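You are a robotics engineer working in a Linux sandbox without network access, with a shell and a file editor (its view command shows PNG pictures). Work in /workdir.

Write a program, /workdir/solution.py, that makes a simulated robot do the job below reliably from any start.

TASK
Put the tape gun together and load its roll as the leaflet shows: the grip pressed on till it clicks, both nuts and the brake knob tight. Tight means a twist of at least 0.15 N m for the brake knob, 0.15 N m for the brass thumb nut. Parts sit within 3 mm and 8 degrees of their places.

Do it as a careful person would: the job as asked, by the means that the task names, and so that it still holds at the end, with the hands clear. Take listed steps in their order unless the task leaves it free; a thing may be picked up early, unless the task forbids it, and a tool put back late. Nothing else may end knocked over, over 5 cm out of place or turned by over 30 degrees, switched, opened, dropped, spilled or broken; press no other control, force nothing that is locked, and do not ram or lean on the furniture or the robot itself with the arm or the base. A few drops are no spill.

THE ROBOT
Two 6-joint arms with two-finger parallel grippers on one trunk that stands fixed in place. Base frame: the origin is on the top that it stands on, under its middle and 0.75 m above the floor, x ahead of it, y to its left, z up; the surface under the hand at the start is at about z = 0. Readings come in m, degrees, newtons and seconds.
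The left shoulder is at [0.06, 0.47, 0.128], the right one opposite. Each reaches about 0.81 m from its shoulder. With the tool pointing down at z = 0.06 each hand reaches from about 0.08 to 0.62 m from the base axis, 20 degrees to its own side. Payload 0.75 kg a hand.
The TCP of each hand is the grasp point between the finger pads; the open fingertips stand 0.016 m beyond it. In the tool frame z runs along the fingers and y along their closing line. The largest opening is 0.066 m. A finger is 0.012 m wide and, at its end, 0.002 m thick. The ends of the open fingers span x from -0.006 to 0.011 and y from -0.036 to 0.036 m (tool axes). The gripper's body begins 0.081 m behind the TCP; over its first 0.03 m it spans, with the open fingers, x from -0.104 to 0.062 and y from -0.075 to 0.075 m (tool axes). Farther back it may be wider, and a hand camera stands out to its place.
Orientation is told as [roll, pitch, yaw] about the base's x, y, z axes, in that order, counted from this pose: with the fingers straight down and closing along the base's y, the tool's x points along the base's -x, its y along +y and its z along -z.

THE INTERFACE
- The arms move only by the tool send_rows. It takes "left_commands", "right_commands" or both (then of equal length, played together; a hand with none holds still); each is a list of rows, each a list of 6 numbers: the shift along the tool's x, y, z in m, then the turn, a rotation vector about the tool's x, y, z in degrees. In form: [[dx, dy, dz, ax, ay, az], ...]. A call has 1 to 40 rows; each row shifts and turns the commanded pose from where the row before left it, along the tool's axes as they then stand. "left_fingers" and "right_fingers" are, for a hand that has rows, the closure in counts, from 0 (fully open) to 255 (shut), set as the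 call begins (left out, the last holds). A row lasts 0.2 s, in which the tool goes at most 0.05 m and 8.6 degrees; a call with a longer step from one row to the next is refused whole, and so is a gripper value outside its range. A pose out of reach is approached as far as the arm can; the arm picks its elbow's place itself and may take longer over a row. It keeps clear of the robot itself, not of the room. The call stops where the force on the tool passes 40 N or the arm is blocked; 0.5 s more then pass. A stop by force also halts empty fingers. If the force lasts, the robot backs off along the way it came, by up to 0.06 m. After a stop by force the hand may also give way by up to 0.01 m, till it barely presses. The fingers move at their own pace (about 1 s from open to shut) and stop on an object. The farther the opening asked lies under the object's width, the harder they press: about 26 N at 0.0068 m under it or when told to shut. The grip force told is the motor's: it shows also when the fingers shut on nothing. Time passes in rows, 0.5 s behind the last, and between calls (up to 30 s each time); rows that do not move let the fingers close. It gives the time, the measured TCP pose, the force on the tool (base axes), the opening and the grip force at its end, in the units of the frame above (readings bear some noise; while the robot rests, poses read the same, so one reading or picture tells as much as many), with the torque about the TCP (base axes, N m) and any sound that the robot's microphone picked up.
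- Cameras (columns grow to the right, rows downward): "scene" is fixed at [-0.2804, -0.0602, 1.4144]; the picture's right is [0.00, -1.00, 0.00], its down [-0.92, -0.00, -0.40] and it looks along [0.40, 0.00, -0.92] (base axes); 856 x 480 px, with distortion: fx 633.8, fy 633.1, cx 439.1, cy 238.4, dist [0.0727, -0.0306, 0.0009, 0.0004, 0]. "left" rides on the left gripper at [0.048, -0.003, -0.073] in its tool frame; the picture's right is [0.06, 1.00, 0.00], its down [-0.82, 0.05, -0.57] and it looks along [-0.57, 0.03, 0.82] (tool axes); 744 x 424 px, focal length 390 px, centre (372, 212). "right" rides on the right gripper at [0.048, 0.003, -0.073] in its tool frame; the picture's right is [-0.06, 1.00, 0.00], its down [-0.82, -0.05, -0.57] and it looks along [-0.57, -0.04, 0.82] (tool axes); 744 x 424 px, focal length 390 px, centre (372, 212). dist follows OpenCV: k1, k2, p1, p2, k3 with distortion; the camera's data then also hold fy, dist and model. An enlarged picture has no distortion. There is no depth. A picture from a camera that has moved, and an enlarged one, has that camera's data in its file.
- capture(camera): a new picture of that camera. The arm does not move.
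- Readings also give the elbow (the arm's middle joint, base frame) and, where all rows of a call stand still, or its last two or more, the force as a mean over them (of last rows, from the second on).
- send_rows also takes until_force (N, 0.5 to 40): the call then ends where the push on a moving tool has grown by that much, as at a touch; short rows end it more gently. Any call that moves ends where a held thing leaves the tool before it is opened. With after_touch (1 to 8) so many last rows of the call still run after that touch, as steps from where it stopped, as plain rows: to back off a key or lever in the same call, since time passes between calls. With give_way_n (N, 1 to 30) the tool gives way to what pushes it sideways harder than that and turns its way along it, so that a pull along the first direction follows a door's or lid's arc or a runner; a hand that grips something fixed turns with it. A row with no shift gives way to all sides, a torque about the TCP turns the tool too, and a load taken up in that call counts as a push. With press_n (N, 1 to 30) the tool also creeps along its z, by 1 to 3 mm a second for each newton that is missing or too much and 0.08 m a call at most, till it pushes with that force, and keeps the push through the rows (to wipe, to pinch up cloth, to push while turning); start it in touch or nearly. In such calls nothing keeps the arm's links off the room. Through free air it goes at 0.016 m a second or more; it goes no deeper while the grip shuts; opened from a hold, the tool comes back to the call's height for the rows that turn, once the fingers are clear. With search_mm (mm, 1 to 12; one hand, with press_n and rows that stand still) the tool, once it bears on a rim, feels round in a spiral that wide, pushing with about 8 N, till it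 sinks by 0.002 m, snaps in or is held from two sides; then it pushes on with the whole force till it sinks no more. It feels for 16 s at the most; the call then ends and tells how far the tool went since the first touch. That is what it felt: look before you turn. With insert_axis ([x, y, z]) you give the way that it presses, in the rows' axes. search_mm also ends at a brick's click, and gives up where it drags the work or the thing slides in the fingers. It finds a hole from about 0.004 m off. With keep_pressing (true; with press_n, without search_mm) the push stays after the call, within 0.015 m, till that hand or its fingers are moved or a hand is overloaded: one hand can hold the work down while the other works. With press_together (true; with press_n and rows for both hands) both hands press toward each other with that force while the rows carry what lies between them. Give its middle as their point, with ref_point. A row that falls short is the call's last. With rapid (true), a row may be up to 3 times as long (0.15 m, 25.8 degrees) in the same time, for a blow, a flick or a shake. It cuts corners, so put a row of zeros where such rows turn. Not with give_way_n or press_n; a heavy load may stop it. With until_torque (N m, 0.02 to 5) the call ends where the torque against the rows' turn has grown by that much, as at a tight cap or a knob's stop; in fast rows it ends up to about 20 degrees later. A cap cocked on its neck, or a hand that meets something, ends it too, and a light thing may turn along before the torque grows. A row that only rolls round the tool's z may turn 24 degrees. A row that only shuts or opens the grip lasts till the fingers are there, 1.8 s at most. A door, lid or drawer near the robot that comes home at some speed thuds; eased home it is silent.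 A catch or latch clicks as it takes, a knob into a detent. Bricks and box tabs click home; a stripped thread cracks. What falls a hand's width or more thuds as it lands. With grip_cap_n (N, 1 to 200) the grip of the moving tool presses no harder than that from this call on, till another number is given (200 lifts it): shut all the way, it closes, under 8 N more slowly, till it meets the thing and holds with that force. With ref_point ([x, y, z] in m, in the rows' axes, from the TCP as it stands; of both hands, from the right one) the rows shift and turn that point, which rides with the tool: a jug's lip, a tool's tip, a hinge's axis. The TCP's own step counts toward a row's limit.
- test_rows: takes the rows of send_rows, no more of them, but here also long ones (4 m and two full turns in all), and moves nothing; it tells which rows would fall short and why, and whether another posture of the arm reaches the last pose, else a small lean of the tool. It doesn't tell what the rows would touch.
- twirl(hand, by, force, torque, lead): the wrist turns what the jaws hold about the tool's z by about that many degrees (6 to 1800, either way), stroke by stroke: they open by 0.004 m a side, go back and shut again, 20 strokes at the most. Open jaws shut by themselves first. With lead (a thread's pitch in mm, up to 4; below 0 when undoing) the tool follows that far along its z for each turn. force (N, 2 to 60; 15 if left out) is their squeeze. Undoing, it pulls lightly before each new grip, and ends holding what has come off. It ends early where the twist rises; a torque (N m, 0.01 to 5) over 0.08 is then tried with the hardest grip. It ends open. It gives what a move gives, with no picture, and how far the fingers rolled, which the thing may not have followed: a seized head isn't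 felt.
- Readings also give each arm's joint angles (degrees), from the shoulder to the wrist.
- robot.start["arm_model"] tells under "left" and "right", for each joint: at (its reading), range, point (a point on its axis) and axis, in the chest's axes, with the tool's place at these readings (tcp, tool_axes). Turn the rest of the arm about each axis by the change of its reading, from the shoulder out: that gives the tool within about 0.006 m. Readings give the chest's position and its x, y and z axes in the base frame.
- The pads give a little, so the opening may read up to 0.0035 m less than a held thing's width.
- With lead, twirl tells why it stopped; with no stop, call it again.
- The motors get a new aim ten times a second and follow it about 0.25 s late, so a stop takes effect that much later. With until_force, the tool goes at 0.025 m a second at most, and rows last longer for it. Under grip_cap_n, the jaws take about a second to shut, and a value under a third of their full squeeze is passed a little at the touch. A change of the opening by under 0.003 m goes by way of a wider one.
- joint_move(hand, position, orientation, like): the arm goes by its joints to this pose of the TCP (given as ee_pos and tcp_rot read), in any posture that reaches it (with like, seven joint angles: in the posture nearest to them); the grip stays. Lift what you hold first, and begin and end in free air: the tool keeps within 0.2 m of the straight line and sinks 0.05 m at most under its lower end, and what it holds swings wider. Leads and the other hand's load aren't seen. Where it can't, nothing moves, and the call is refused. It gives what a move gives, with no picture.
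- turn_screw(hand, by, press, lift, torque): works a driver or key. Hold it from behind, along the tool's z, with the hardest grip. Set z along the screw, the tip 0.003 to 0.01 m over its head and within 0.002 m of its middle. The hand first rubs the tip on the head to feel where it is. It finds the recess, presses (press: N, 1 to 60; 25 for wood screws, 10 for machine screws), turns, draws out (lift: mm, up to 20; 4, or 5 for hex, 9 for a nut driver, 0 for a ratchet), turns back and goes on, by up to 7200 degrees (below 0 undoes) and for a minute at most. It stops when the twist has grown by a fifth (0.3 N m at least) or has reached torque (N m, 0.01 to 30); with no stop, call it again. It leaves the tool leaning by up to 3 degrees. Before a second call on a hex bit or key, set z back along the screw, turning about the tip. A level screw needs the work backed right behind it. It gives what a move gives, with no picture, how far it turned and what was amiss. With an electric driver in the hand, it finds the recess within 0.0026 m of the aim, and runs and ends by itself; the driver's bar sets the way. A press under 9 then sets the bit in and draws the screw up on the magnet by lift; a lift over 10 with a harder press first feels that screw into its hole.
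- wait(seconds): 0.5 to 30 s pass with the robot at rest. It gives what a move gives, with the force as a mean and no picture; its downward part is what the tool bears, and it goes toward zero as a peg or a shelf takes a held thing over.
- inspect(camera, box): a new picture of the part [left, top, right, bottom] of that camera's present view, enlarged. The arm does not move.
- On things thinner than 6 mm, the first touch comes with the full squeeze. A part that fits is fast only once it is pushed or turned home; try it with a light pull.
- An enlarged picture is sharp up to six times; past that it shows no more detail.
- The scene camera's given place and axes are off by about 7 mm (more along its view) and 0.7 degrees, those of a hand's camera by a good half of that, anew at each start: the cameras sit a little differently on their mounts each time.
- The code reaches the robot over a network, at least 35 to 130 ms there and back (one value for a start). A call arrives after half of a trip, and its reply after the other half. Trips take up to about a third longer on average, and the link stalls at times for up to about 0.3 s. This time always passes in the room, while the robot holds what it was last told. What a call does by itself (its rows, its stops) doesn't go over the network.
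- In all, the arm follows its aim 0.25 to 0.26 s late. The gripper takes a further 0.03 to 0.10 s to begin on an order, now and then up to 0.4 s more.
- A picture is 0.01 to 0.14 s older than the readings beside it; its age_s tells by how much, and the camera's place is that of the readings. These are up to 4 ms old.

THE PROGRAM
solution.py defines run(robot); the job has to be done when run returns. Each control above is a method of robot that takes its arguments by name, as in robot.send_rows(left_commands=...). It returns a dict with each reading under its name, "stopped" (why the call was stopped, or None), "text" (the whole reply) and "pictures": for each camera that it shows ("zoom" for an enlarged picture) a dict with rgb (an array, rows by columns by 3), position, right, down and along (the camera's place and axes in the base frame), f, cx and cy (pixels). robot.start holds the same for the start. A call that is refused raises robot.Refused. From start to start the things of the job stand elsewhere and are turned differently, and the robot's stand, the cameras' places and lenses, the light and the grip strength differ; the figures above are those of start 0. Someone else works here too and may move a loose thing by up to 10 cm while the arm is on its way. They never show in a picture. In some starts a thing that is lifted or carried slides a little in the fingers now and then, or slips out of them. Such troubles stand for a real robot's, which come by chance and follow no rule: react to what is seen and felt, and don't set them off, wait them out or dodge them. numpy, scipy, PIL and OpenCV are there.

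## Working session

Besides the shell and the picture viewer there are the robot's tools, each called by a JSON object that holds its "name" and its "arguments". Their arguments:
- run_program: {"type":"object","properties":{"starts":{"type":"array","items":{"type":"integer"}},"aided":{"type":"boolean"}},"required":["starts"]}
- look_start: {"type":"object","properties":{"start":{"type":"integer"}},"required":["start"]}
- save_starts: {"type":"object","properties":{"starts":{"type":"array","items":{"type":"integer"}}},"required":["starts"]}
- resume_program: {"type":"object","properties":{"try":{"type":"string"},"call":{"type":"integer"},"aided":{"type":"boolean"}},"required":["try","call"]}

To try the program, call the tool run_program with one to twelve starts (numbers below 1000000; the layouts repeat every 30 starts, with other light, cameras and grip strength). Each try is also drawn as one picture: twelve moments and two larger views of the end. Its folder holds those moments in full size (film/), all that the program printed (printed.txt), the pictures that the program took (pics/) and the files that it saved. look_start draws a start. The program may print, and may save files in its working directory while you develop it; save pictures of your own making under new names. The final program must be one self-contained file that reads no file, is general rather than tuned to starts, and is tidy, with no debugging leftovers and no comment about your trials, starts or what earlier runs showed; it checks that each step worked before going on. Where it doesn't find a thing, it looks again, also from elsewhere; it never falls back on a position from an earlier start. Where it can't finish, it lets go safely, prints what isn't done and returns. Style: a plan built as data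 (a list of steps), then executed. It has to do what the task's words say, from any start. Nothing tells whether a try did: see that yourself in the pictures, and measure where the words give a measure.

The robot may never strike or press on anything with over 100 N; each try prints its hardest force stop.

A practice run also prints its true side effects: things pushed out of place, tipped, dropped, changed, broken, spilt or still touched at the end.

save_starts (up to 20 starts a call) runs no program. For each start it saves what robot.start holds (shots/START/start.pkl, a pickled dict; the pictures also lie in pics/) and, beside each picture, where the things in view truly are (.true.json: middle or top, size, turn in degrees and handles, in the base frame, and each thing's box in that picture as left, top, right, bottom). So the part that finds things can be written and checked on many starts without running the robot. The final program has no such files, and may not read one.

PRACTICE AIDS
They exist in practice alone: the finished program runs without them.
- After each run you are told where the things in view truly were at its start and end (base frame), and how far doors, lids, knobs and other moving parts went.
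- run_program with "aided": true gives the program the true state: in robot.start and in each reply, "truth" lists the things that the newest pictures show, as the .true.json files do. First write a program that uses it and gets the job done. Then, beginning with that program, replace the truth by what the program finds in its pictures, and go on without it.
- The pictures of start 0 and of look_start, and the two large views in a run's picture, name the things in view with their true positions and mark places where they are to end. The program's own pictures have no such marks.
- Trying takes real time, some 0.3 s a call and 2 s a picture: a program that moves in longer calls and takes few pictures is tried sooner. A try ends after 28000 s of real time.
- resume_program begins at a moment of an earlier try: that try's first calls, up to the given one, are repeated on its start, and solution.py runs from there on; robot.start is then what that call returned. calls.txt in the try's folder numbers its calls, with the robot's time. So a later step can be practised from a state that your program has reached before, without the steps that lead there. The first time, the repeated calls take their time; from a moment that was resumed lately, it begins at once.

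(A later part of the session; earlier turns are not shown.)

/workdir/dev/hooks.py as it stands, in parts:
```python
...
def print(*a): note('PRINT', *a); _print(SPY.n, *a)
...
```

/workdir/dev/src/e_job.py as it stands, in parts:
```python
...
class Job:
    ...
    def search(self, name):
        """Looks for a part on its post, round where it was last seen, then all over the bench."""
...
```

{"name": "run_program", "arguments": {"starts": [30,31,32,33,34,35,36,37,38,39,40,41], "aided": true}}

```text
start 30: the program ran to its end; ended at 2379 s after 1421 calls; force stops 3, the hardest at 55 N; side effects: none; picture: runs/020_start30/film.png
truly, at the start (base frame, m): tape gun frame middle [0.26, 0.008, 0.048], turned -99.0 degrees; green brake washer middle [0.332, 0.205, 0.018], turned -98.0 degrees; orange roll hub middle [0.209, 0.232, 0.035], turned -98.0 degrees; brown tape roll middle [0.336, 0.33, 0.032], turned -98.0 degrees; white retaining disc middle [0.221, 0.361, 0.013], turned -98.0 degrees; brake spring middle [0.198, -0.328, 0.014], turned -91.0 degrees; black press roller middle [0.374, -0.182, 0.034], turned -91.0 degrees; white guide roller middle [0.373, -0.237, 0.034], turned -91.0 degrees; yellow tape wiper middle [0.363, -0.326, 0.034], turned -91.0 degrees; blue side bar middle [0.3, -0.2, 0.019], turned -91.0 degrees; brake knob middle [0.197, -0.275, 0.016], turned -91.0 degrees; brass thumb nut middle [0.201, -0.168, 0.015], turned -91.0 degrees; brass thumb nut middle [0.2, -0.218, 0.015], turned -91.0 degrees; red grip shell middle [0.257, -0.306, 0.016], turned -91.0 degrees; roller board middle [0.284, -0.255, 0.011], turned -91.0 degrees; gashed adapter box lid middle [0.586, 0.049, 0.048], turned to -0.0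 degrees (shut 0.0, open 170.0)
truly, at the end (base frame, m): tape gun frame middle [0.274, 0.023, 0.048], turned -105.0 degrees; brown tape roll middle [0.346, 0.085, 0.035], turned -97.0 degrees; white retaining disc middle [0.346, 0.083, 0.066], turned -95.0 degrees; brake spring middle [0.346, 0.083, 0.077], turned -89.0 degrees; black press roller middle [0.229, 0.072, 0.03], turned -31.0 degrees; white guide roller middle [0.258, 0.029, 0.03], turned -17.0 degrees; yellow tape wiper middle [0.241, 0.127, 0.03], turned -105.0 degrees; blue side bar middle [0.24, 0.075, 0.06], turned -104.0 degrees; brake knob middle [0.346, 0.084, 0.091], turned -125.0 degrees; brass thumb nut middle [0.223, 0.121, 0.069], turned -107.0 degrees; brass thumb nut middle [0.257, 0.029, 0.069], turned -108.0 degrees; red grip shell middle [0.317, -0.048, 0.024], turned -105.0 degrees; reel board middle [0.276, 0.291, 0.012], turned -98.0 degrees; roller board middle [0.281, -0.263, 0.011], turned -90.0 degrees; packing tape roll middle [0.29, 0.507, 0.024], turned -95.0 degrees; tape gun leaflet middle [0.546, -0.35, 0.133], turned -85.0 degrees
truly, parts that move: gashed adapter box lid turns from 0 (shut) to 170 (open) degrees: -0 at the start, -0 to -0 on the way, -0 at the end; flat adapter box lid turns from 0 (shut) to 170 (open) degrees: -0 at the start, -0 to -0 on the way, -0 at the end
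487 start the second nut: the right arm was stopped: stopped in row 9 (right hand): the held thing left the tool; the commanded pose is now the measured one
523 start the second nut: the right arm was stopped: stopped in row 3 (right hand): the force on the tool passed its limit at 55 N (the readings are from after the stop); the commanded pose is now the measured one
547 start the second nut: the right arm was stopped: stopped in row 4 (right hand): the force on the tool passed its limit at 41 N (the readings are from after the stop); the commanded pose is now the measured one
570 start the second nut: the right arm was stopped: stopped in row 4 (right hand): the force on the tool passed its limit at 42 N (the readings are from after the stop); the commanded pose is now the measured one
1041 put the brake spring on: the spring does not go onto its post
1133 put the brake spring on: the spring does not go onto its post
1418 done, t 2373 first nut twist 0.17 first nut twist 0.23 second nut twist 0.20 knob twist 0.25

start 31: the program ran to its end; ended at 1998 s after 1232 calls; force stops 0; side effects: none; picture: runs/020_start31/film.png
truly, at the start (base frame, m): tape gun frame middle [0.311, 0.014, 0.048], turned -87.0 degrees; green brake washer middle [0.37, 0.206, 0.018], turned -88.0 degrees; orange roll hub middle [0.245, 0.212, 0.035], turned -88.0 degrees; brown tape roll middle [0.353, 0.331, 0.032], turned -88.0 degrees; white retaining disc middle [0.235, 0.342, 0.013], turned -88.0 degrees; brake spring middle [0.2, -0.34, 0.014], turned -90.0 degrees; black press roller middle [0.373, -0.19, 0.034], turned -90.0 degrees; white guide roller middle [0.373, -0.245, 0.034], turned -90.0 degrees; yellow tape wiper middle [0.365, -0.334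, 0.034], turned -90.0 degrees; blue side bar middle [0.299, -0.21, 0.019], turned -90.0 degrees; brake knob middle [0.198, -0.287, 0.016], turned -90.0 degrees; brass thumb nut middle [0.2, -0.18, 0.015], turned -90.0 degrees; brass thumb nut middle [0.2, -0.23, 0.015], turned -90.0 degrees; red grip shell middle [0.259, -0.317, 0.016], turned -90.0 degrees; roller board middle [0.285, -0.265, 0.011], turned -90.0 degrees; reel board middle [0.303, 0.279, 0.012], turned -88.0 degrees
truly, at the end (base frame, m): tape gun frame middle [0.321, 0.009, 0.048], turned -92.0 degrees; brown tape roll middle [0.378, 0.084, 0.035], turned -119.0 degrees; white retaining disc middle [0.377, 0.084, 0.066], turned -71.0 degrees; brake spring middle [0.377, 0.084, 0.077], turned -167.0 degrees; black press roller middle [0.266, 0.047, 0.03], turned -8.0 degrees; white guide roller middle [0.303, 0.011, 0.03], turned -4.0 degrees; yellow tape wiper middle [0.265, 0.103, 0.03], turned -92.0 degrees; blue side bar middle [0.277, 0.052, 0.06], turned -91.0 degrees; brake knob middle [0.377, 0.084, 0.091], turned -114.0 degrees; brass thumb nut middle [0.303, 0.011, 0.069], turned -115.0 degrees; brass thumb nut middle [0.249, 0.093, 0.069], turned -110.0 degrees; red grip shell middle [0.378, -0.051, 0.024], turned -92.0 degrees; roller board middle [0.279, -0.269, 0.011], turned -91.0 degrees; reel board middle [0.3, 0.282, 0.012], turned -88.0 degrees; packing tape roll middle [0.33, 0.496, 0.024], turned -72.0 degrees; tape gun leaflet middle [0.526, -0.344, 0.133], turned -88.0 degrees
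truly, parts that move: gashed adapter box lid turns from 0 (shut) to 170 (open) degrees: -0 at the start, -0 to -0 on the way, -0 at the end; flat adapter box lid turns from 0 (shut) to 170 (open) degrees: -0 at the start, -0 to -0 on the way, -0 at the end
298 start the first nut: the first nut is not where it was
501 start the second nut: the second nut is not where it was
512 start the second nut: the second nut is not where it was
554 start the second nut: the second nut is not where it was
949 put the brake spring on: the spring is not where it was
1040 put the brake spring on: the spring is off its seat
1048 put the brake spring on: the spring is not where it was
1226 done, t 1988 first nut twist 0.22 second nut twist 0.21 knob twist 0.27

start 32: the program ran to its end; ended at 2006 s after 1356 calls; force stops 0; side effects: none; picture: runs/020_start32/film.png
truly, at the start (base frame, m): tape gun frame middle [0.257, -0.009, 0.048], turned -93.0 degrees; green brake washer middle [0.337, 0.184, 0.018], turned -99.0 degrees; orange roll hub middle [0.216, 0.214, 0.035], turned -99.0 degrees; brown tape roll middle [0.345, 0.309, 0.032], turned -99.0 degrees; white retaining disc middle [0.231, 0.343, 0.013], turned -99.0 degrees; brake spring middle [0.2, -0.34, 0.014], turned -90.0 degrees; black press roller middle [0.373, -0.19, 0.034], turned -90.0 degrees; white guide roller middle [0.373, -0.245, 0.034], turned -90.0 degrees; yellow tape wiper middle [0.365, -0.334, 0.034], turned -90.0 degrees; blue side bar middle [0.299, -0.21, 0.019], turned -90.0 degrees; brake knob middle [0.198, -0.287, 0.016], turned -90.0 degrees; brass thumb nut middle [0.2, -0.18, 0.015], turned -90.0 degrees; brass thumb nut middle [0.2, -0.23, 0.015],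 turned -90.0 degrees; red grip shell middle [0.259, -0.317, 0.016], turned -90.0 degrees; tape gun leaflet middle [0.535, -0.288, 0.133], turned -95.0 degrees; roller board middle [0.285, -0.265, 0.011], turned -90.0 degrees
truly, at the end (base frame, m): tape gun frame middle [0.289, -0.027, 0.048], turned -119.0 degrees; green brake washer middle [0.372, 0.015, 0.006], turned 94.0 degrees; orange roll hub middle [0.161, -0.003, 0.027], turned -98.0 degrees; brown tape roll middle [0.345, 0.31, 0.032], turned -99.0 degrees; white retaining disc middle [0.231, 0.344, 0.013], turned -99.0 degrees; brake spring middle [0.196, -0.345, 0.014], turned -91.0 degrees; black press roller middle [0.257, 0.032, 0.03], turned -45.0 degrees; white guide roller middle [0.274, -0.017, 0.03], turned -30.0 degrees; yellow tape wiper middle [0.281, 0.082, 0.03], turned -119.0 degrees; blue side bar middle [0.269, 0.032, 0.06], turned -118.0 degrees; brake knob middle [0.195, -0.292, 0.016], turned -91.0 degrees; brass thumb nut middle [0.274, -0.017, 0.069], turned -130.0 degrees; brass thumb nut middle [0.263, 0.08, 0.069], turned -114.0 degrees; red grip shell middle [0.313, -0.106, 0.024], turned -118.0 degrees; roller board middle [0.283, -0.271, 0.011], turned -91.0 degrees; reel board middle [0.285, 0.269, 0.012], turned -99.0 degrees
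truly, parts that move: gashed adapter box lid turns from 0 (shut) to 170 (open) degrees: -0 at the start, -0 to -0 on the way, -0 at the end; flat adapter box lid turns from 0 (shut) to 170 (open) degrees: -0 at the start, -0 to -0 on the way, -0 at the end
199 put the wiper on: the wiper has slipped in the fingers
214 put the wiper on: the wiper is not where it was
530 tighten the first nut: the first nut does not show on the frame
626 start the second nut: the second nut is not where it was
637 start the second nut: the second nut is not where it was
648 start the second nut: the second nut is not where it was
659 start the second nut: the second nut is not where it was
1153 put the hub on: no hand can take the hub to its seat
1196 put the hub on: no hand can take the hub to its seat
1235 put the hub on: no hand can take the hub to its seat
1274 put the hub on: no hand can take the hub to its seat
1314 put the hub on: no hand can take the hub to its seat
1350 put the hub on: no hand can take the hub to its seat
1350 GAVE UP at 14 put the hub on

start 33: the program ran to its end; ended at 2632 s after 1517 calls; force stops 0; side effects: none; picture: runs/020_start33/film.png
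truly, at the start (base frame, m): tape gun frame middle [0.282, -0.012, 0.048], turned -84.0 degrees; green brake washer middle [0.35, 0.184, 0.018], turned -97.0 degrees; orange roll hub middle [0.227, 0.209, 0.035], turned -97.0 degrees; brown tape roll middle [0.352, 0.31, 0.032], turned -97.0 degrees; white retaining disc middle [0.236, 0.338, 0.013], turned -97.0 degrees; brake spring middle [0.196, -0.334, 0.014], turned -92.0 degrees; black press roller middle [0.375, -0.191, 0.034], turned -92.0 degrees; white guide roller middle [0.373, -0.246, 0.034], turned -92.0 degrees; yellow tape wiper middle [0.361, -0.335, 0.034], turned -92.0 degrees; blue side bar middle [0.3, -0.208, 0.019], turned -92.0 degrees; brake knob middle [0.196, -0.281, 0.016], turned -92.0 degrees; brass thumb nut middle [0.202, -0.174, 0.015], turned -92.0 degrees; brass thumb nut middle [0.2, -0.224, 0.015], turned -92.0 degrees; red grip shell middle [0.256, -0.313, 0.016], turned -92.0 degrees; roller board middle [0.284, -0.262, 0.011], turned -92.0 degrees; tape gun leaflet middle [0.557, -0.269, 0.133], turned -86.0 degrees
truly, at the end (base frame, m): tape gun frame middle [0.317, 0.093, 0.05], turned -73.0 degrees; brown tape roll middle [0.346, 0.182, 0.041], turned -85.0 degrees; white retaining disc middle [0.345, 0.181, 0.072], turned -101.0 degrees; brake spring middle [0.266, 0.172, 0.014], turned 80.0 degrees; black press roller middle [0.252, 0.113, 0.031], turned 0.0 degrees; white guide roller middle [0.299, 0.09, 0.031], turned -5.0 degrees; yellow tape wiper middle [0.233, 0.165, 0.033], turned -73.0 degrees; blue side bar middle [0.26, 0.119, 0.061], turned -73.0 degrees; brake knob middle [0.345, 0.18, 0.097], turned -133.0 degrees; brass thumb nut middle [0.298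, 0.089, 0.071], turned -96.0 degrees; brass thumb nut middle [0.221, 0.149, 0.071], turned -94.0 degrees; red grip shell middle [0.391, 0.055, 0.027], turned -73.0 degrees; reel board middle [0.301, 0.336, 0.012], turned -89.0 degrees; roller board middle [0.279, -0.266, 0.011], turned -93.0 degrees; packing tape roll middle [0.285, 0.516, 0.024], turned -77.0 degrees; small flat box lid middle [0.513, 0.43, 0.034], turned to -0.0 degrees (shut 0.0, open 170.0)
truly, parts that move: gashed adapter box lid turns from 0 (shut) to 170 (open) degrees: -0 at the start, -0 to -0 on the way, -0 at the end; flat adapter box lid turns from 0 (shut) to 170 (open) degrees: -0 at the start, -0 to -0 on the way, -0 at the end; small flat box lid turns from 0 (shut) to 170 (open) degrees: -0 at the start, -0 to -0 on the way, -0 at the end
658 put the hub on: the hub has slipped in the fingers
754 load the roll: the roll has slipped in the fingers
823 put the retaining disc on: the disc is not where it was
1001 start the brake knob: the frame is not where it was
1038 start the brake knob: the frame is not where it was
1074 start the brake knob: the frame is not where it was
1110 start the brake knob: the frame is not where it was
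1287 tighten the brake knob: the knob is off its seat
1312 tighten the brake knob: the knob does not show on its thread
1348 tighten the brake knob: the knob does not show on its thread
1381 tighten the brake knob: the knob does not show on its thread
1456 tighten the brake knob: the knob is off its seat
1514 tighten the brake knob: the knob is off its seat
1514 GAVE UP at 19 tighten the brake knob

start 34: the program ran to its end; ended at 1791 s after 1107 calls; force stops 0; side effects: none; picture: runs/020_start34/film.png
truly, at the start (base frame, m): tape gun frame middle [0.258, 0.001, 0.048], turned -94.0 degrees; green brake washer middle [0.319, 0.195, 0.018], turned -100.0 degrees; orange roll hub middle [0.198, 0.227, 0.035], turned -100.0 degrees; brown tape roll middle [0.328, 0.321, 0.032], turned -100.0 degrees; white retaining disc middle [0.215, 0.356, 0.013], turned -100.0 degrees; brake spring middle [0.199, -0.329, 0.014], turned -93.0 degrees; black press roller middle [0.379, -0.188, 0.034], turned -93.0 degrees; white guide roller middle [0.377, -0.243, 0.034], turned -93.0 degrees; yellow tape wiper middle [0.364, -0.332, 0.034], turned -93.0 degrees; blue side bar middle [0.304, -0.204, 0.019], turned -93.0 degrees; brake knob middle [0.2, -0.276, 0.016], turned -93.0 degrees; brass thumb nut middle [0.207, -0.169, 0.015], turned -93.0 degrees; brass thumb nut middle [0.205, -0.219, 0.015], turned -93.0 degrees; red grip shell middle [0.259, -0.309, 0.016], turned -93.0 degrees; roller board middle [0.288, -0.258, 0.011], turned -93.0 degrees; tape gun leaflet middle [0.565, -0.334, 0.133], turned -94.0 degrees
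truly, at the end (base frame, m): tape gun frame middle [0.261, 0.009, 0.048], turned -92.0 degrees; brown tape roll middle [0.318, 0.083, 0.035], turned -87.0 degrees; white retaining disc middle [0.317, 0.083, 0.066], turned -101.0 degrees; brake spring middle [0.299, 0.08, 0.07], turned -70.0 degrees; black press roller middle [0.206, 0.048, 0.03], turned -20.0 degrees; white guide roller middle [0.242, 0.011, 0.03], turned -5.0 degrees; yellow tape wiper middle [0.205, 0.103, 0.03], turned -92.0 degrees; blue side bar middle [0.217, 0.052, 0.06], turned -93.0 degrees; brake knob middle [0.318, 0.083, 0.091], turned -92.0 degrees; brass thumb nut middle [0.19, 0.093, 0.069], turned -100.0 degrees; brass thumb nut middle [0.243, 0.011, 0.069], turned -99.0 degrees; red grip shell middle [0.317, -0.052, 0.024], turned -92.0 degrees; reel board middle [0.262, 0.288, 0.012], turned -100.0 degrees; roller board middle [0.282, -0.262, 0.011], turned -93.0 degrees; packing tape roll middle [0.345, 0.513, 0.024], turned -97.0 degrees; small flat box lid middle [0.513, 0.43, 0.034], turned to -0.0 degrees (shut 0.0, open 170.0)
truly, parts that move: gashed adapter box lid turns from 0 (shut) to 170 (open) degrees: -0 at the start, -0 to -0 on the way, -0 at the end; small flat box lid turns from 0 (shut) to 170 (open) degrees: -0 at the start, -0 to -0 on the way, -0 at the end
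836 put the brake spring on: the spring is not where it was
1101 done, t 1781 first nut twist 0.18 first nut twist 0.25 second nut twist 0.13 second nut twist 0.18 second nut twist 0.25 knob twist 0.34

start 35: the program ran to its end; ended at 522 s after 306 calls; force stops 0; side effects: none; picture: runs/020_start35/film.png
truly, at the start (base frame, m): tape gun frame middle [0.245, -0.007, 0.048], turned -96.0 degrees; green brake washer middle [0.341, 0.202, 0.018], turned -97.0 degrees; orange roll hub middle [0.218, 0.227, 0.035], turned -97.0 degrees; brown tape roll middle [0.343, 0.328, 0.032], turned -97.0 degrees; white retaining disc middle [0.228, 0.357, 0.013], turned -97.0 degrees; brake spring middle [0.202, -0.342, 0.014], turned -86.0 degrees; black press roller middle [0.363, -0.179, 0.034], turned -86.0 degrees; white guide roller middle [0.367, -0.234, 0.034], turned -86.0 degrees; yellow tape wiper middle [0.366, -0.324, 0.034], turned -86.0 degrees; blue side bar middle [0.291, -0.205, 0.019], turned -86.0 degrees; brake knob middle [0.196, -0.289, 0.016], turned -86.0 degrees; brass thumb nut middle [0.19, -0.183, 0.015], turned -86.0 degrees; brass thumb nut middle [0.194, -0.232, 0.015], turned -86.0 degrees; red grip shell middle [0.259, -0.315, 0.016], turned -86.0 degrees; roller board middle [0.281, -0.261, 0.011], turned -86.0 degrees; gashed adapter box lid middle [0.586, 0.049, 0.048], turned to -0.0 degrees (shut 0.0, open 170.0)
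truly, at the end (base frame, m): tape gun frame middle [0.245, -0.008, 0.048], turned -95.0 degrees; green brake washer middle [0.341, 0.202, 0.018], turned -97.0 degrees; orange roll hub middle [0.218, 0.227, 0.035], turned -97.0 degrees; brown tape roll middle [0.343, 0.328, 0.032], turned -97.0 degrees; white retaining disc middle [0.228, 0.357, 0.013], turned -97.0 degrees; brake spring middle [0.198, -0.343, 0.014], turned -86.0 degrees; black press roller middle [0.194, 0.043, 0.078], turned -108.0 degrees; white guide roller middle [0.227, -0.004, 0.03], turned -74.0 degrees; yellow tape wiper middle [0.363, -0.326, 0.034], turned -86.0 degrees; blue side bar middle [0.288, -0.207, 0.019], turned -86.0 degrees; brake knob middle [0.193, -0.291, 0.016], turned -86.0 degrees; brass thumb nut middle [0.187, -0.184, 0.015], turned -86.0 degrees; brass thumb nut middle [0.191, -0.234, 0.015], turned -86.0 degrees; red grip shell middle [0.298, -0.071, 0.024], turned -95.0 degrees; reel board middle [0.286, 0.285, 0.012], turned -97.0 degrees; roller board middle [0.278, -0.263, 0.011], turned -86.0 degrees
truly, parts that move: gashed adapter box lid turns from 0 (shut) to 170 (open) degrees: -0 at the start, -0 to -0 on the way, -0 at the end
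178 put the press roller on: the press roller does not show on the frame
201 put the press roller on: the press roller is not where it was
224 put the press roller on: the press roller is not where it was
247 put the press roller on: the press roller is not where it was
270 put the press roller on: the press roller is not where it was
300 put the press roller on: the press roller is not where it was
300 GAVE UP at 6 put the press roller on

start 36: the program ran to its end; ended at 1620 s after 1062 calls; force stops 0; side effects: none; picture: runs/020_start36/film.png
truly, at the start (base frame, m): tape gun frame middle [0.298, 0.016, 0.048], turned -88.0 degrees; green brake washer middle [0.347, 0.196, 0.018], turned -91.0 degrees; orange roll hub middle [0.222, 0.209, 0.035], turned -91.0 degrees; brown tape roll middle [0.337, 0.321, 0.032], turned -91.0 degrees; white retaining disc middle [0.219, 0.339, 0.013], turned -91.0 degrees; brake spring middle [0.199, -0.33, 0.014], turned -92.0 degrees; black press roller middle [0.377, -0.187, 0.034], turned -92.0 degrees; white guide roller middle [0.375, -0.242, 0.034], turned -92.0 degrees; yellow tape wiper middle [0.364, -0.331, 0.034], turned -92.0 degrees; blue side bar middle [0.303, -0.204, 0.019], turned -92.0 degrees; brake knob middle [0.199, -0.277, 0.016], turned -92.0 degrees; brass thumb nut middle [0.205, -0.17, 0.015], turned -92.0 degrees; brass thumb nut middle [0.203, -0.22, 0.015], turned -92.0 degrees; red grip shell middle [0.259, -0.309, 0.016], turned -92.0 degrees; reel board middle [0.284, 0.272, 0.012], turned -91.0 degrees; roller board middle [0.287, -0.258, 0.011], turned -92.0 degrees
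truly, at the end (base frame, m): tape gun frame middle [0.337, 0.005, 0.048], turned -115.0 degrees; green brake washer middle [0.418, 0.052, 0.006], turned -176.0 degrees; orange roll hub middle [0.172, 0.003, 0.027], turned -83.0 degrees; brown tape roll middle [0.337, 0.321, 0.032], turned -92.0 degrees; white retaining disc middle [0.219, 0.34, 0.013], turned -92.0 degrees; brake spring middle [0.194, -0.332, 0.014], turned -93.0 degrees; black press roller middle [0.302, 0.061, 0.03], turned -43.0 degrees; white guide roller middle [0.322, 0.014, 0.03], turned -60.0 degrees; yellow tape wiper middle [0.323, 0.114, 0.03], turned -115.0 degrees; blue side bar middle [0.314, 0.062, 0.06], turned -115.0 degrees; brake knob middle [0.195, -0.278, 0.016], turned -93.0 degrees; brass thumb nut middle [0.322, 0.014, 0.069], turned -145.0 degrees; brass thumb nut middle [0.304, 0.11, 0.069], turned -103.0 degrees; red grip shell middle [0.366, -0.073, 0.024], turned -115.0 degrees; packing tape roll middle [0.29, 0.489, 0.024], turned -86.0 degrees; reel board middle [0.283, 0.273, 0.012], turned -92.0 degrees
truly, parts that move: gashed adapter box lid turns from 0 (shut) to 170 (open) degrees: -0 at the start, -0 to -0 on the way, -0 at the end; flat adapter box lid turns from 0 (shut) to 170 (open) degrees: -0 at the start, -0 to -0 on the way, -0 at the end
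460 tighten the first nut: the first nut does not show on the frame
533 tighten the first nut: the first nut does not show on the frame
870 put the hub on: no hand can take the hub to its seat
910 put the hub on: no hand can take the hub to its seat
949 put the hub on: no hand can take the hub to its seat
983 put the hub on: no hand can take the hub to its seat
1018 put the hub on: no hand can take the hub to its seat
1056 put the hub on: no hand can take the hub to its seat
1056 GAVE UP at 14 put the hub on

start 37: the program ran to its end; ended at 1539 s after 672 calls; force stops 0; side effects: none; picture: runs/020_start37/film.png
truly, at the start (base frame, m): tape gun frame middle [0.277, 0.007, 0.048], turned -78.0 degrees; green brake washer middle [0.346, 0.21, 0.018], turned -91.0 degrees; orange roll hub middle [0.222, 0.222, 0.035], turned -91.0 degrees; brown tape roll middle [0.335, 0.335, 0.032], turned -91.0 degrees; white retaining disc middle [0.218, 0.352, 0.013], turned -91.0 degrees; brake spring middle [0.184, -0.328, 0.014], turned -93.0 degrees; black press roller middle [0.364, -0.186, 0.034], turned -93.0 degrees; white guide roller middle [0.361, -0.241, 0.034], turned -93.0 degrees; yellow tape wiper middle [0.349, -0.329, 0.034], turned -93.0 degrees; blue side bar middle [0.289, -0.202, 0.019], turned -93.0 degrees; brake knob middle [0.185, -0.275, 0.016], turned -93.0 degrees; brass thumb nut middle [0.191, -0.168, 0.015], turned -93.0 degrees; brass thumb nut middle [0.189, -0.218, 0.015], turned -93.0 degrees; red grip shell middle [0.244, -0.307, 0.016], turned -93.0 degrees; tape gun leaflet middle [0.544, -0.26, 0.133], turned -98.0 degrees; roller board middle [0.273, -0.257, 0.011], turned -93.0 degrees
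truly, at the end (base frame, m): tape gun frame middle [0.28, 0.007, 0.048], turned -78.0 degrees; green brake washer middle [0.346, 0.21, 0.018], turned -91.0 degrees; orange roll hub middle [0.222, 0.222, 0.035], turned -91.0 degrees; brown tape roll middle [0.335, 0.335, 0.032], turned -91.0 degrees; white retaining disc middle [0.218, 0.352, 0.013], turned -91.0 degrees; brake spring middle [0.178, -0.331, 0.014], turned -93.0 degrees; black press roller middle [0.217, 0.031, 0.03], turned -20.0 degrees; white guide roller middle [0.262, 0.005, 0.03], turned -111.0 degrees; yellow tape wiper middle [0.201, 0.094, 0.079], turned -55.0 degrees; blue side bar middle [0.284, -0.207, 0.019], turned -93.0 degrees; brake knob middle [0.179, -0.278, 0.016], turned -93.0 degrees; brass thumb nut middle [0.187, -0.171, 0.015], turned -93.0 degrees; brass thumb nut middle [0.184, -0.221, 0.015], turned -93.0 degrees; red grip shell middle [0.349, -0.038, 0.024], turned -78.0 degrees; reel board middle [0.283, 0.286, 0.012], turned -91.0 degrees; roller board middle [0.267, -0.261, 0.011], turned -93.0 degrees
truly, parts that move: gashed adapter box lid turns from 0 (shut) to 170 (open) degrees: -0 at the start, -0 to -0 on the way, -0 at the end; flat adapter box lid turns from 0 (shut) to 170 (open) degrees: -0 at the start, -0 to -0 on the way, -0 at the end; free end of the packing tape roll turns from -10 (shut) to 178 (open) degrees: 0 at the start, 0 to 0 on the way, 0 at the end; small flat box lid turns from 0 (shut) to 170 (open) degrees: -0 at the start, -0 to -0 on the way, -0 at the end
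263 put the wiper on: the wiper does not show on the frame
342 put the wiper on: the wiper is nowhere to be seen
423 put the wiper on: the wiper is nowhere to be seen
504 put the wiper on: the wiper is nowhere to be seen
585 put the wiper on: the wiper is nowhere to be seen
666 put the wiper on: the wiper is nowhere to be seen
666 GAVE UP at 7 put the wiper on

start 38: the program ran to its end; ended at 1216 s after 569 calls; force stops 0; side effects: none; picture: runs/020_start38/film.png
truly, at the start (base frame, m): tape gun frame middle [0.29, -0.012, 0.048], turned -89.0 degrees; green brake washer middle [0.32, 0.2, 0.018], turned -98.0 degrees; orange roll hub middle [0.198, 0.226, 0.035], turned -98.0 degrees; brown tape roll middle [0.324, 0.325, 0.032], turned -98.0 degrees; white retaining disc middle [0.209, 0.356, 0.013], turned -98.0 degrees; brake spring middle [0.194, -0.34, 0.014], turned -89.0 degrees; black press roller middle [0.364, -0.187, 0.034], turned -89.0 degrees; white guide roller middle [0.365, -0.242, 0.034], turned -89.0 degrees; yellow tape wiper middle [0.359, -0.331, 0.034], turned -89.0 degrees; blue side bar middle [0.29, -0.208, 0.019], turned -89.0 degrees; brake knob middle [0.191, -0.287, 0.016], turned -89.0 degrees; brass thumb nut middle [0.191, -0.18, 0.015], turned -89.0 degrees; brass thumb nut middle [0.192, -0.23, 0.015], turned -89.0 degrees; red grip shell middle [0.253, -0.316, 0.016], turned -89.0 degrees; roller board middle [0.278, -0.263, 0.011], turned -89.0 degrees; tape gun leaflet middle [0.548, -0.322, 0.133], turned -84.0 degrees
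truly, at the end (base frame, m): tape gun frame middle [0.291, -0.013, 0.048], turned -88.0 degrees; green brake washer middle [0.32, 0.2, 0.018], turned -98.0 degrees; orange roll hub middle [0.198, 0.226, 0.035], turned -98.0 degrees; brown tape roll middle [0.324, 0.325, 0.032], turned -98.0 degrees; white retaining disc middle [0.209, 0.356, 0.013], turned -98.0 degrees; brake spring middle [0.191, -0.342, 0.014], turned -89.0 degrees; black press roller middle [0.234, 0.022, 0.03], turned -12.0 degrees; white guide roller middle [0.274, -0.012, 0.03], turned -31.0 degrees; yellow tape wiper middle [0.227, 0.087, 0.079], turned -60.0 degrees; blue side bar middle [0.288, -0.21, 0.019], turned -89.0 degrees; brake knob middle [0.188, -0.288, 0.016], turned -89.0 degrees; brass thumb nut middle [0.189, -0.181, 0.015], turned -89.0 degrees; brass thumb nut middle [0.19, -0.231, 0.015], turned -89.0 degrees; red grip shell middle [0.352, -0.069, 0.024], turned -89.0 degrees; reel board middle [0.266, 0.283, 0.012], turned -98.0 degrees; roller board middle [0.275, -0.265, 0.011], turned -89.0 degrees
truly, parts that move: gashed adapter box lid turns from 0 (shut) to 170 (open) degrees: -0 at the start, -0 to -0 on the way, -0 at the end
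260 put the wiper on: the wiper does not show on the frame
346 put the wiper on: the wiper is nowhere to be seen
431 put the wiper on: the wiper is nowhere to be seen
513 put the wiper on: the wiper is not where it was
534 put the wiper on: the wiper is not where it was
563 put the wiper on: the wiper is not where it was
563 GAVE UP at 7 put the wiper on

start 39: the program ran to its end; ended at 963 s after 605 calls; force stops 0; side effects: none; picture: runs/020_start39/film.png
truly, at the start (base frame, m): tape gun frame middle [0.283, 0.013, 0.048], turned -94.0 degrees; green brake washer middle [0.389, 0.204, 0.018], turned -90.0 degrees; orange roll hub middle [0.264, 0.215, 0.035], turned -90.0 degrees; brown tape roll middle [0.377, 0.329, 0.032], turned -90.0 degrees; white retaining disc middle [0.259, 0.345, 0.013], turned -90.0 degrees; brake spring middle [0.179, -0.342, 0.014], turned -87.0 degrees; black press roller middle [0.345, -0.184, 0.034], turned -87.0 degrees; white guide roller middle [0.347, -0.239, 0.034], turned -87.0 degrees; yellow tape wiper middle [0.343, -0.329, 0.034], turned -87.0 degrees; blue side bar middle [0.272, -0.208, 0.019], turned -87.0 degrees; brake knob middle [0.174, -0.289, 0.016], turned -87.0 degrees; brass thumb nut middle [0.172, -0.182, 0.015], turned -87.0 degrees; brass thumb nut middle [0.174, -0.232, 0.015], turned -87.0 degrees; red grip shell middle [0.237, -0.316, 0.016], turned -87.0 degrees; roller board middle [0.26, -0.263, 0.011], turned -87.0 degrees; reel board middle [0.324, 0.279, 0.012], turned -90.0 degrees
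truly, at the end (base frame, m): tape gun frame middle [0.285, 0.025, 0.048], turned -97.0 degrees; green brake washer middle [0.389, 0.204, 0.018], turned -90.0 degrees; orange roll hub middle [0.264, 0.215, 0.035], turned -90.0 degrees; brown tape roll middle [0.377, 0.329, 0.032], turned -90.0 degrees; white retaining disc middle [0.259, 0.345, 0.013], turned -90.0 degrees; brake spring middle [0.176, -0.343, 0.014], turned -88.0 degrees; black press roller middle [0.233, 0.069, 0.03], turned -93.0 degrees; white guide roller middle [0.267, 0.029, 0.03], turned -66.0 degrees; yellow tape wiper middle [0.237, 0.124, 0.03], turned -97.0 degrees; blue side bar middle [0.244, 0.072, 0.06], turned -97.0 degrees; brake knob middle [0.172, -0.29, 0.016], turned -88.0 degrees; brass thumb nut middle [0.17, 0.139, 0.007], turned 28.0 degrees; brass thumb nut middle [0.267, 0.029, 0.069], turned -100.0 degrees; red grip shell middle [0.337, -0.039, 0.024], turned -97.0 degrees; roller board middle [0.258, -0.265, 0.011], turned -88.0 degrees; reel board middle [0.324, 0.279, 0.012], turned -90.0 degrees
truly, parts that move: gashed adapter box lid turns from 0 (shut) to 170 (open) degrees: -0 at the start, -0 to -0 on the way, -0 at the end
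292 start the first nut: the first nut is not where it was
456 start the second nut: the second nut is not where it was
515 start the second nut: the left arm was stopped: stopped in row 9 (left hand): the held thing left the tool; the commanded pose is now the measured one
535 start the second nut: the second nut is not where it was
554 start the second nut: the second nut is not where it was
580 start the second nut: the second nut is not where it was
599 start the second nut: the second nut is not where it was
599 GAVE UP at 11 start the second nut

start 40: the program ran to its end; ended at 2146 s after 1271 calls; force stops 0; side effects: none; picture: runs/020_start40/film.png
truly, at the start (base frame, m): tape gun frame middle [0.255, -0.004, 0.048], turned -89.0 degrees; green brake washer middle [0.367, 0.199, 0.018], turned -95.0 degrees; orange roll hub middle [0.244, 0.219, 0.035], turned -95.0 degrees; brown tape roll middle [0.364, 0.324, 0.032], turned -95.0 degrees; white retaining disc middle [0.248, 0.349, 0.013], turned -95.0 degrees; brake spring middle [0.184, -0.343, 0.014], turned -89.0 degrees; black press roller middle [0.354, -0.19, 0.034], turned -89.0 degrees; white guide roller middle [0.355, -0.245, 0.034], turned -89.0 degrees; yellow tape wiper middle [0.349, -0.335, 0.034], turned -89.0 degrees; blue side bar middle [0.281, -0.212, 0.019], turned -89.0 degrees; brake knob middle [0.181, -0.29, 0.016], turned -89.0 degrees; brass thumb nut middle [0.181, -0.183, 0.015], turned -89.0 degrees; brass thumb nut middle [0.182, -0.233, 0.015], turned -89.0 degrees; red grip shell middle [0.243, -0.319, 0.016], turned -89.0 degrees; roller board middle [0.268, -0.267, 0.011], turned -89.0 degrees; reel board middle [0.309, 0.279,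 0.012], turned -95.0 degrees
truly, at the end (base frame, m): tape gun frame middle [0.288, 0.004, 0.048], turned -107.0 degrees; brown tape roll middle [0.363, 0.063, 0.035], turned -113.0 degrees; white retaining disc middle [0.363, 0.062, 0.066], turned -96.0 degrees; brake spring middle [0.363, 0.062, 0.077], turned -178.0 degrees; black press roller middle [0.245, 0.055, 0.03], turned -121.0 degrees; white guide roller middle [0.272, 0.011, 0.03], turned -121.0 degrees; yellow tape wiper middle [0.259, 0.11, 0.03], turned -107.0 degrees; blue side bar middle [0.256, 0.057, 0.06], turned -107.0 degrees; brake knob middle [0.362, 0.062, 0.091], turned -135.0 degrees; brass thumb nut middle [0.271, 0.011, 0.069], turned -134.0 degrees; brass thumb nut middle [0.241, 0.104, 0.069], turned -112.0 degrees; red grip shell middle [0.328, -0.069, 0.024], turned -107.0 degrees; roller board middle [0.266, -0.268, 0.011], turned -89.0 degrees; reel board middle [0.305, 0.281, 0.012], turned -95.0 degrees; packing tape roll middle [0.347, 0.513, 0.024], turned -87.0 degrees; tape gun leaflet middle [0.554, -0.33, 0.133], turned -88.0 degrees
truly, parts that move: gashed adapter box lid turns from 0 (shut) to 170 (open) degrees: -0 at the start, -0 to -0 on the way, -0 at the end; flat adapter box lid turns from 0 (shut) to 170 (open) degrees: -0 at the start, -0 to -0 on the way, -0 at the end; small flat box lid turns from 0 (shut) to 170 (open) degrees: -0 at the start, -0 to -0 on the way, -0 at the end
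35 press the grip on: the grip is not where it was
454 tighten the first nut: the first nut does not show on the frame
516 start the second nut: the second nut is not where it was
527 start the second nut: the second nut is not where it was
1069 start the brake knob: the knob does not go onto its post
1265 done, t 2136 first nut twist 0.26 first nut twist 0.27 second nut twist 0.29 knob twist 0.26

start 41: the program ran to its end; ended at 1760 s after 1099 calls; force stops 0; side effects: none; picture: runs/020_start41/film.png
truly, at the start (base frame, m): tape gun frame middle [0.288, 0.006, 0.048], turned -87.0 degrees; green brake washer middle [0.353, 0.195, 0.018], turned -100.0 degrees; orange roll hub middle [0.232, 0.227, 0.035], turned -100.0 degrees; brown tape roll middle [0.363, 0.32, 0.032], turned -100.0 degrees; white retaining disc middle [0.249, 0.356, 0.013], turned -100.0 degrees; brake spring middle [0.191, -0.338, 0.014], turned -88.0 degrees; black press roller middle [0.358, -0.181, 0.034], turned -88.0 degrees; white guide roller middle [0.36, -0.236, 0.034], turned -88.0 degrees; yellow tape wiper middle [0.356, -0.326, 0.034], turned -88.0 degrees; blue side bar middle [0.285, -0.204, 0.019], turned -88.0 degrees; brake knob middle [0.187, -0.285, 0.016], turned -88.0 degrees; brass thumb nut middle [0.185, -0.178, 0.015], turned -88.0 degrees; brass thumb nut middle [0.187, -0.228, 0.015], turned -88.0 degrees; red grip shell middle [0.249, -0.313, 0.016], turned -88.0 degrees; tape gun leaflet middle [0.527, -0.249, 0.133], turned -87.0 degrees; roller board middle [0.273, -0.26, 0.011], turned -88.0 degrees
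truly, at the end (base frame, m): tape gun frame middle [0.3, 0.0, 0.048], turned -96.0 degrees; brown tape roll middle [0.363, 0.071, 0.035], turned -108.0 degrees; white retaining disc middle [0.363, 0.071, 0.066], turned -93.0 degrees; black press roller middle [0.249, 0.042, 0.03], turned -109.0 degrees; white guide roller middle [0.283, 0.004, 0.03], turned -109.0 degrees; yellow tape wiper middle [0.253, 0.098, 0.03], turned -96.0 degrees; blue side bar middle [0.26, 0.046, 0.06], turned -96.0 degrees; brake knob middle [0.363, 0.07, 0.091], turned -116.0 degrees; brass thumb nut middle [0.236, 0.089, 0.069], turned -100.0 degrees; brass thumb nut middle [0.283, 0.004, 0.069], turned -114.0 degrees; red grip shell middle [0.352, -0.065, 0.024], turned -97.0 degrees; roller board middle [0.269, -0.263, 0.011], turned -88.0 degrees; reel board middle [0.298, 0.287, 0.012], turned -101.0 degrees; packing tape roll middle [0.363, 0.507, 0.024], turned -77.0 degrees; tape gun leaflet middle [0.527, -0.249, 0.133], turned -87.0 degrees; small flat box lid middle [0.513, 0.43, 0.034], turned to -0.0 degrees (shut 0.0, open 170.0)
truly, parts that move: small flat box lid turns from 0 (shut) to 170 (open) degrees: -0 at the start, -0 to -0 on the way, -0 at the end; gashed adapter box lid turns from 0 (shut) to 170 (open) degrees: -0 at the start, -0 to -0 on the way, -0 at the end; flat adapter box lid turns from 0 (shut) to 170 (open) degrees: -0 at the start, -0 to -0 on the way, -0 at the end; long box lid turns from 0 (shut) to 170 (open) degrees: -0 at the start, -0 to -0 on the way, -0 at the end
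814 put the brake spring on: the spring is not where it was
1093 done, t 1750 first nut twist 0.21 second nut twist 0.15 second nut twist 0.19 knob twist 0.25
```

```bash
cd /workdir; pkill -f "sleep 60"; sort -k2 -n /tmp/mem.txt | tail -2; cat > dev/lg.sh <<'E'
#!/bin/bash
# lg.sh run from to [width]
awk -v a=$2 -v b=$3 '$1>=a && $1<=b' /workdir/runs/$1/log.txt | sed -E 's/ [0-9]+s / /; s/tiltxy //; s/est-true/e-t/; s/tilt est/tl/' | cut -c1-${4:-150}
E
chmod +x dev/lg.sh; grep -n "STEP [67] " runs/020_start35/log.txt runs/020_start37/log.txt runs/020_start38/log.txt; dev/lg.sh 020_start35 135 172 | grep -v "^[0-9]* frame in None"
```

```text
21:28:36 3412 0.34
21:30:36 3414 0.32
runs/020_start35/log.txt:152:117 194s STEP 6 put the press roller on
runs/020_start37/log.txt:152:133 232s STEP 6 put the press roller on
runs/020_start37/log.txt:191:180 295s STEP 7 put the wiper on
runs/020_start38/log.txt:153:127 214s STEP 6 put the press roller on
runs/020_start38/log.txt:193:177 282s STEP 7 put the wiper on
136 settle miss [-0.2 0.1 0.4] turn [0.3 -0.3 0.2] push -13.4 aside [1.8 3.8] w 43.7 F [-0.5 0.4 -0.4]
137 fingers 0.0 -> 30.7 33.1
138 lift 25 z 81.9 push -22.3
139 track right fits 1 press roller 0.91/83
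139 press roller in right [3.3 -0. 48.1] [-0.1 -0.1] yaw 179.8 e-t [-3. -1.6 0.7] tl 1.4 true 1 yaw -86.0
140 travel right [193.9 32.9 142.8] yaw -21 floor 132 miss [-2.1 0.9 4.5]
141 track right fits 1 press roller 0.89/81
141 press roller in right [3.2 -0. 48.1] [-0.1 -0.1] yaw 179.8 e-t [-3.2 -1.9 -0.7] tl 0.9 true 1 yaw -107.0
141 track right fits 2 frame 0.99/66, grip 1.00/28
141 guide roller in frame [74.6 -72.1 3.2] [-0.1 -0.] yaw 90.0 e-t [-2.2 -0.9 -0.8] tl 0.2 true 0 yaw -75.0
142 approach miss [0. -0. 7.1] turn [0.8 -0.2 0.1] push -11.6 aside [-2.1 0.9] w 30.7 F [0.7 3. 0.4]
143 track right fits 1 press roller 0.86/78
143 press roller in right [3.2 -0. 48.1] [-0.1 -0.1] yaw 179.8 e-t [-3. -1.6 -0.6] tl 0.8 true 1 yaw -107.0
143 track right fits 2 frame 0.94/55, grip 1.00/43
143 guide roller in frame [74.6 -72. 3.3] [-0.1 -0.] yaw 90.0 e-t [-2.3 -0.8 -0.8] tl 0.2 true 0 yaw -75.0
144 approach miss [0.1 0.1 7.5] turn [0.6 -0.2 -0.] push -19.1 aside [-2. 1.1] w 30.7 F [1. 5.4 0.6]
148 settle miss [0.2 0.1 0.6] turn [-0.1 -0.2 -0.] push -26.6 aside [0. 2.3] w 30.7 F [-0.1 3.8 -1.2]
161 sink miss [-0.2 -0.9 -53.7] turn [-0.1 0.2 -0.] push -7.9 aside [-0.2 2.3] w 30.7 F [0.1 -3.4 -0.6]
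162 sink miss [-0.2 -1.4 -52.] turn [-0.8 0.4 -0.] push 0.4 aside [-0.3 1.2] w 30.7 F [0.8 2. 14.1]
164 sink miss [-0.1 -1. -52.] turn [-0.4 0.2 -0.2] push 6.0 aside [-0.3 -0.1] w 30.7 F [-0.7 -2.5 17.9]
166 sink miss [0.2 -0.4 -52.] turn [-0.2 0.1 -0.2] push 6.0 aside [0.2 -0.5] w 30.7 F [0.5 -1.5 17.7]
167 sink miss [0.1 -0.5 -52.1] turn [-0.1 0.1 -0.3] push 0.1 aside [0.3 -0.9] w 30.7 F [-0.5 1.5 8.7]
167 LOWERED press roller height 52.1
169 fingers 40.7 -> 40.8 0.1
170 lift 40 z 156.4 push -9.4
171 fingers 66.0 -> 65.8 0.1
172 track right fits 9 frame 0.96/90, grip 1.00/91, guide roller 0.98/70, ~press roller 0.26/25
172 press roller in frame [40. -110. 3.8] [0. 0.] yaw -105.0 e-t [-4.8 -10.4 -43.3] tl 0.1 true 22 yaw -108.0
```

```bash
cd /workdir; for s in 30 31 32 33 34 35 36 37 38 39 40 41; do echo $s $(grep LOWERED runs/020_start$s/log.txt | sed -E 's/.*LOWERED (.*) height/\1/' | tr '\n' ',' | sed 's/ roller//g; s/side //; s/first //;s/second //g'); done; grep -h heard runs/020*/log.txt | grep -o "heard.*" | sort | uniq -c
```

```text
30 grip 0.8,guide -0.6,press -0.8,wiper 0.7,bar 0.2,nut 7.4,nut 6.3,washer 1.4,hub 0.1,roll 0.5,disc 0.2,spring 0.2,knob 7.3,
31 grip 0.2,guide 0.2,press -0.2,wiper 0.8,bar -0.2,nut 7.4,nut 7.2,washer 3.0,hub 0.9,roll 0.1,disc 0.3,spring 0.6,knob 7.2,
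32 grip 1.3,guide -0.1,press 0.5,wiper 0.7,bar 0.3,nut 7.1,nut 6.5,washer 3.9,
33 grip 0.1,guide -0.8,press -0.3,wiper 0.8,bar 0.0,nut 7.1,nut 6.5,washer 2.2,hub 0.3,roll 0.5,disc 0.2,spring -1.4,knob 8.1,
34 grip 0.7,guide -0.5,press 0.2,wiper 1.0,bar 0.3,nut 7.6,nut 7.1,washer 0.2,hub 0.4,roll 0.8,disc 1.6,spring 0.1,knob 7.8,
35 grip 0.8,guide -0.9,press 52.1,
36 grip 0.0,guide -0.6,press 0.4,wiper 0.6,bar 0.0,nut 6.8,nut 6.6,washer 1.8,
37 grip -0.4,guide -0.7,press 0.1,wiper 52.0,
38 grip -0.0,guide -0.6,press 0.0,wiper 53.4,
39 grip -0.5,guide -0.7,press -0.9,wiper 0.3,bar 0.1,nut 6.2,
40 grip -0.1,guide -0.5,press 0.2,wiper 0.4,bar 0.1,nut 6.8,nut 6.7,washer -0.5,hub 0.5,roll 0.4,disc 0.7,spring 15.9,knob 8.1,
41 grip 0.3,guide -0.3,press 0.4,wiper 0.5,bar 0.3,nut 6.7,nut 6.4,washer 0.7,hub -0.5,roll -0.0,disc 0.2,spring 1.2,knob 7.4,
     12 heard: snap]
```

```bash
cd /workdir; ls -l --time-style=full-iso runs/020*/log.txt | awk '{print substr($7,1,5)}' | tr '\n' ' '; echo; python3 - <<'E'
import re,glob
for d in sorted(glob.glob('/workdir/runs/020*')+glob.glob('/workdir/runs/017*')):
    L=open(d+'/log.txt').read().split('\n'); out=[]
    for i,l in enumerate(L):
        m=re.search('LOWERED (guide|press|wiper|side)',l)
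        if m:
            j=i-1; s=[]
            while ' sink ' in L[j] or '!' in L[j]:
                x=re.search(r'miss \[(.*?)\]',L[j]); 
                if x: v=list(map(float,x[1].split())); s.append('%.0f(%.1f)'%(-v[2],(v[0]**2+v[1]**2)**.5))
                j-=1
            out.append(m[1][0]+':'+' '.join(s[::-1]))
    print(d[-2:],' | '.join(out))
E
dev/lg.sh 020_start37 222 258 | grep -v "^[0-9]* frame in None"
```

```text
22:36 22:27 22:26 22:45 22:20 21:37 22:09 22:02 21:54 21:51 22:31 22:20 
t1 g:63(0.2) -1(0.4) | p:54(0.9) -1(0.3) | w:65(0.4) 52(2.3) 26(1.1) 24(0.9) 21(0.8) | s:10(0.2) 0(0.5)
15 g:65(0.4) -1(0.4) | p:54(0.4) -1(0.1) | w:65(0.8) 1(0.3) | s:12(0.3) -0(0.6)
24 g:62(1.1) -1(0.6) | p:54(0.4) -0(0.6) | w:64(0.8) 0(0.8) | s:12(0.4) 0(0.5)
t5 g:63(0.7) -1(0.8) | p:54(1.1) -1(0.4) | w:64(0.4) 0(0.8) | s:12(0.4) -0(0.9)
30 g:64(0.3) -1(0.6) | p:55(0.5) -1(0.3) | w:65(0.6) 1(0.7) | s:12(0.1) 0(0.7)
31 g:65(0.4) 0(0.5) | p:54(0.2) -0(0.4) | w:65(0.4) 1(0.5) | s:10(0.3) -0(0.6)
32 g:65(1.1) 52(1.4) 51(2.2) -0(1.3) | p:52(1.0) 0(0.5) | w:65(1.0) 1(0.3) | s:12(0.9) 0(0.3)
33 g:63(0.9) -1(0.3) | p:55(0.4) -0(0.0) | w:65(0.6) 1(0.4) | s:11(0.2) 0(0.0)
34 g:65(0.4) -0(0.1) | p:55(0.9) 0(1.3) | w:64(0.4) 1(0.7) | s:11(0.4) 0(0.4)
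35 g:66(0.4) -1(0.3) | p:54(0.9) 52(1.4) 52(1.0) 52(0.4) 52(0.5)
36 g:65(0.7) -1(0.5) | p:56(1.0) 52(1.0) 51(0.6) 0(0.3) | w:65(0.8) 1(0.3) | s:11(0.3) 0(0.4)
37 g:65(0.3) -1(0.9) | p:55(0.7) 0(1.1) | w:64(1.3) 53(0.9) 52(0.6) 52(1.8) 52(1.1)
38 g:64(0.2) -1(0.3) | p:53(0.9) 0(0.0) | w:65(0.8) 53(0.9) 53(0.4) 53(0.3) 53(0.4)
39 g:65(0.6) -1(1.1) | p:54(0.4) -1(1.0) | w:65(0.4) 53(1.9) 7(0.7) 0(0.3) | s:12(0.2) 0(0.1)
40 g:65(0.7) -0(1.0) | p:53(0.8) 0(0.5) | w:65(0.9) 0(0.5) | s:12(0.6) 0(0.6)
41 g:64(1.3) -0(0.4) | p:56(0.1) 0(0.1) | w:63(0.0) 0(0.6) | s:12(0.5) 0(0.5)
222 track left fits 1 wiper 0.90/133
222 wiper in None [170.2 -50.5 -0.6] [0. 0.2] yaw -77.7 e-t [1.9 -1.7 -0.6] tl 0.2 true 0 yaw -78.0
223 settle miss [0.1 0.4 -0.8] turn [-0.1 0.1 0.] push -3.4 aside [-0.4 -0.8] w 28.1 F [0.4 -1.2 2.4]
224 fingers 0.0 -> 16.0 21.2
226 lift 25 z 69.7 push -31.5
227 track left fits 1 wiper 0.95/128
227 wiper in left [2.8 -0.2 47.6] [-0.2 0.2] yaw 90.0 e-t [1.9 -0.5 0.2] tl 2.7 true 3 yaw -78.0
228 travel left [208.7 74. 152.1] yaw 12 floor 132 miss [2.9 -0.1 15.1]
229 track left fits 1 wiper 0.97/132
229 wiper in left [2.8 -0.3 47.7] [-0.3 0.3] yaw 90.1 e-t [0.6 -0.8 0.6] tl 2.4 true 3 yaw -78.0
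229 track left fits 2 frame 0.89/29, guide roller 1.00/67, press roller 0.83/56
229 press roller in frame [40.6 -109.4 2.9] [-0.2 -0.4] yaw 60.0 e-t [2.2 -2.6 -1.1] tl 0.4 true 0 yaw -20.0
230 approach miss [-0.7 -0.2 1.8] turn [0. -0.2 -0.3] push -16.9 aside [2.2 -0.3] w 16.0 F [1.1 -3.9 -0.1]
231 track left fits 1 wiper 0.95/128
231 wiper in left [2.8 -0.3 47.7] [-0.3 0.3] yaw 90.0 e-t [0.5 -2. -0.2] tl 0.1 true 0 yaw -78.0
231 track left fits 2 frame 0.94/23, guide roller 0.99/72, press roller 0.88/60
231 press roller in frame [40.6 -109.4 3.] [-0.3 -0.4] yaw 60.0 e-t [2.3 -2.7 -1.] tl 0.5 true 0 yaw -20.0
232 approach miss [-0.9 -0.2 -1.4] turn [0.4 0. -0.1] push -15.5 aside [1.3 -0.5] w 16.0 F [2.1 -4.3 0.]
240 settle miss [-0.4 1.4 0.3] turn [0.4 -0.1 -0.1] push -4.3 aside [0.1 -1.2] w 16.0 F [0. -0.7 1.6]
245 sink miss [1.3 0.2 -64.] turn [0.2 -0.1 0.6] push -1.4 aside [0.7 -0.6] w 16.0 F [0.3 -0.1 0.2]
247 sink miss [-0.4 0.8 -52.9] turn [0.6 0.2 0.2] push 7.5 aside [0.7 -0.] w 16.0 F [-0.2 2.6 15.]
249 sink miss [-0.6 -0.2 -52.5] turn [0.3 0.1 -0.3] push 5.6 aside [-0.2 -1.1] w 16.0 F [-1.1 3. 13.3]
251 sink miss [-1.6 0.9 -52.2] turn [0.2 0.2 0.3] push 5.7 aside [-2.1 -0.3] w 16.0 F [1. 2.2 15.]
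252 sink miss [-1.1 -0.1 -52.] turn [-0. 0.2 -0.] push -0.2 aside [-2.9 -0.6] w 16.0 F [2. -1.4 8.]
252 LOWERED wiper height 52.0
254 fingers 26.0 -> 26.2 0.0
255 lift 40 z 143.7 push -21.5
256 fingers 66.0 -> 66.1 0.2
257 track left fits 9 frame 0.79/80, guide roller 1.00/16, press roller 0.96/63, ~wiper 0.10/11
257 wiper in frame [-5. -113. 3.8] [0. 0.] yaw -0.0 e-t [-1.6 -12. -40.2] tl 0.0 true 22 yaw -55.0
258 travel left [169.1 80.7 128.5] yaw -10 floor 101 miss [1. 1. 2.]
```

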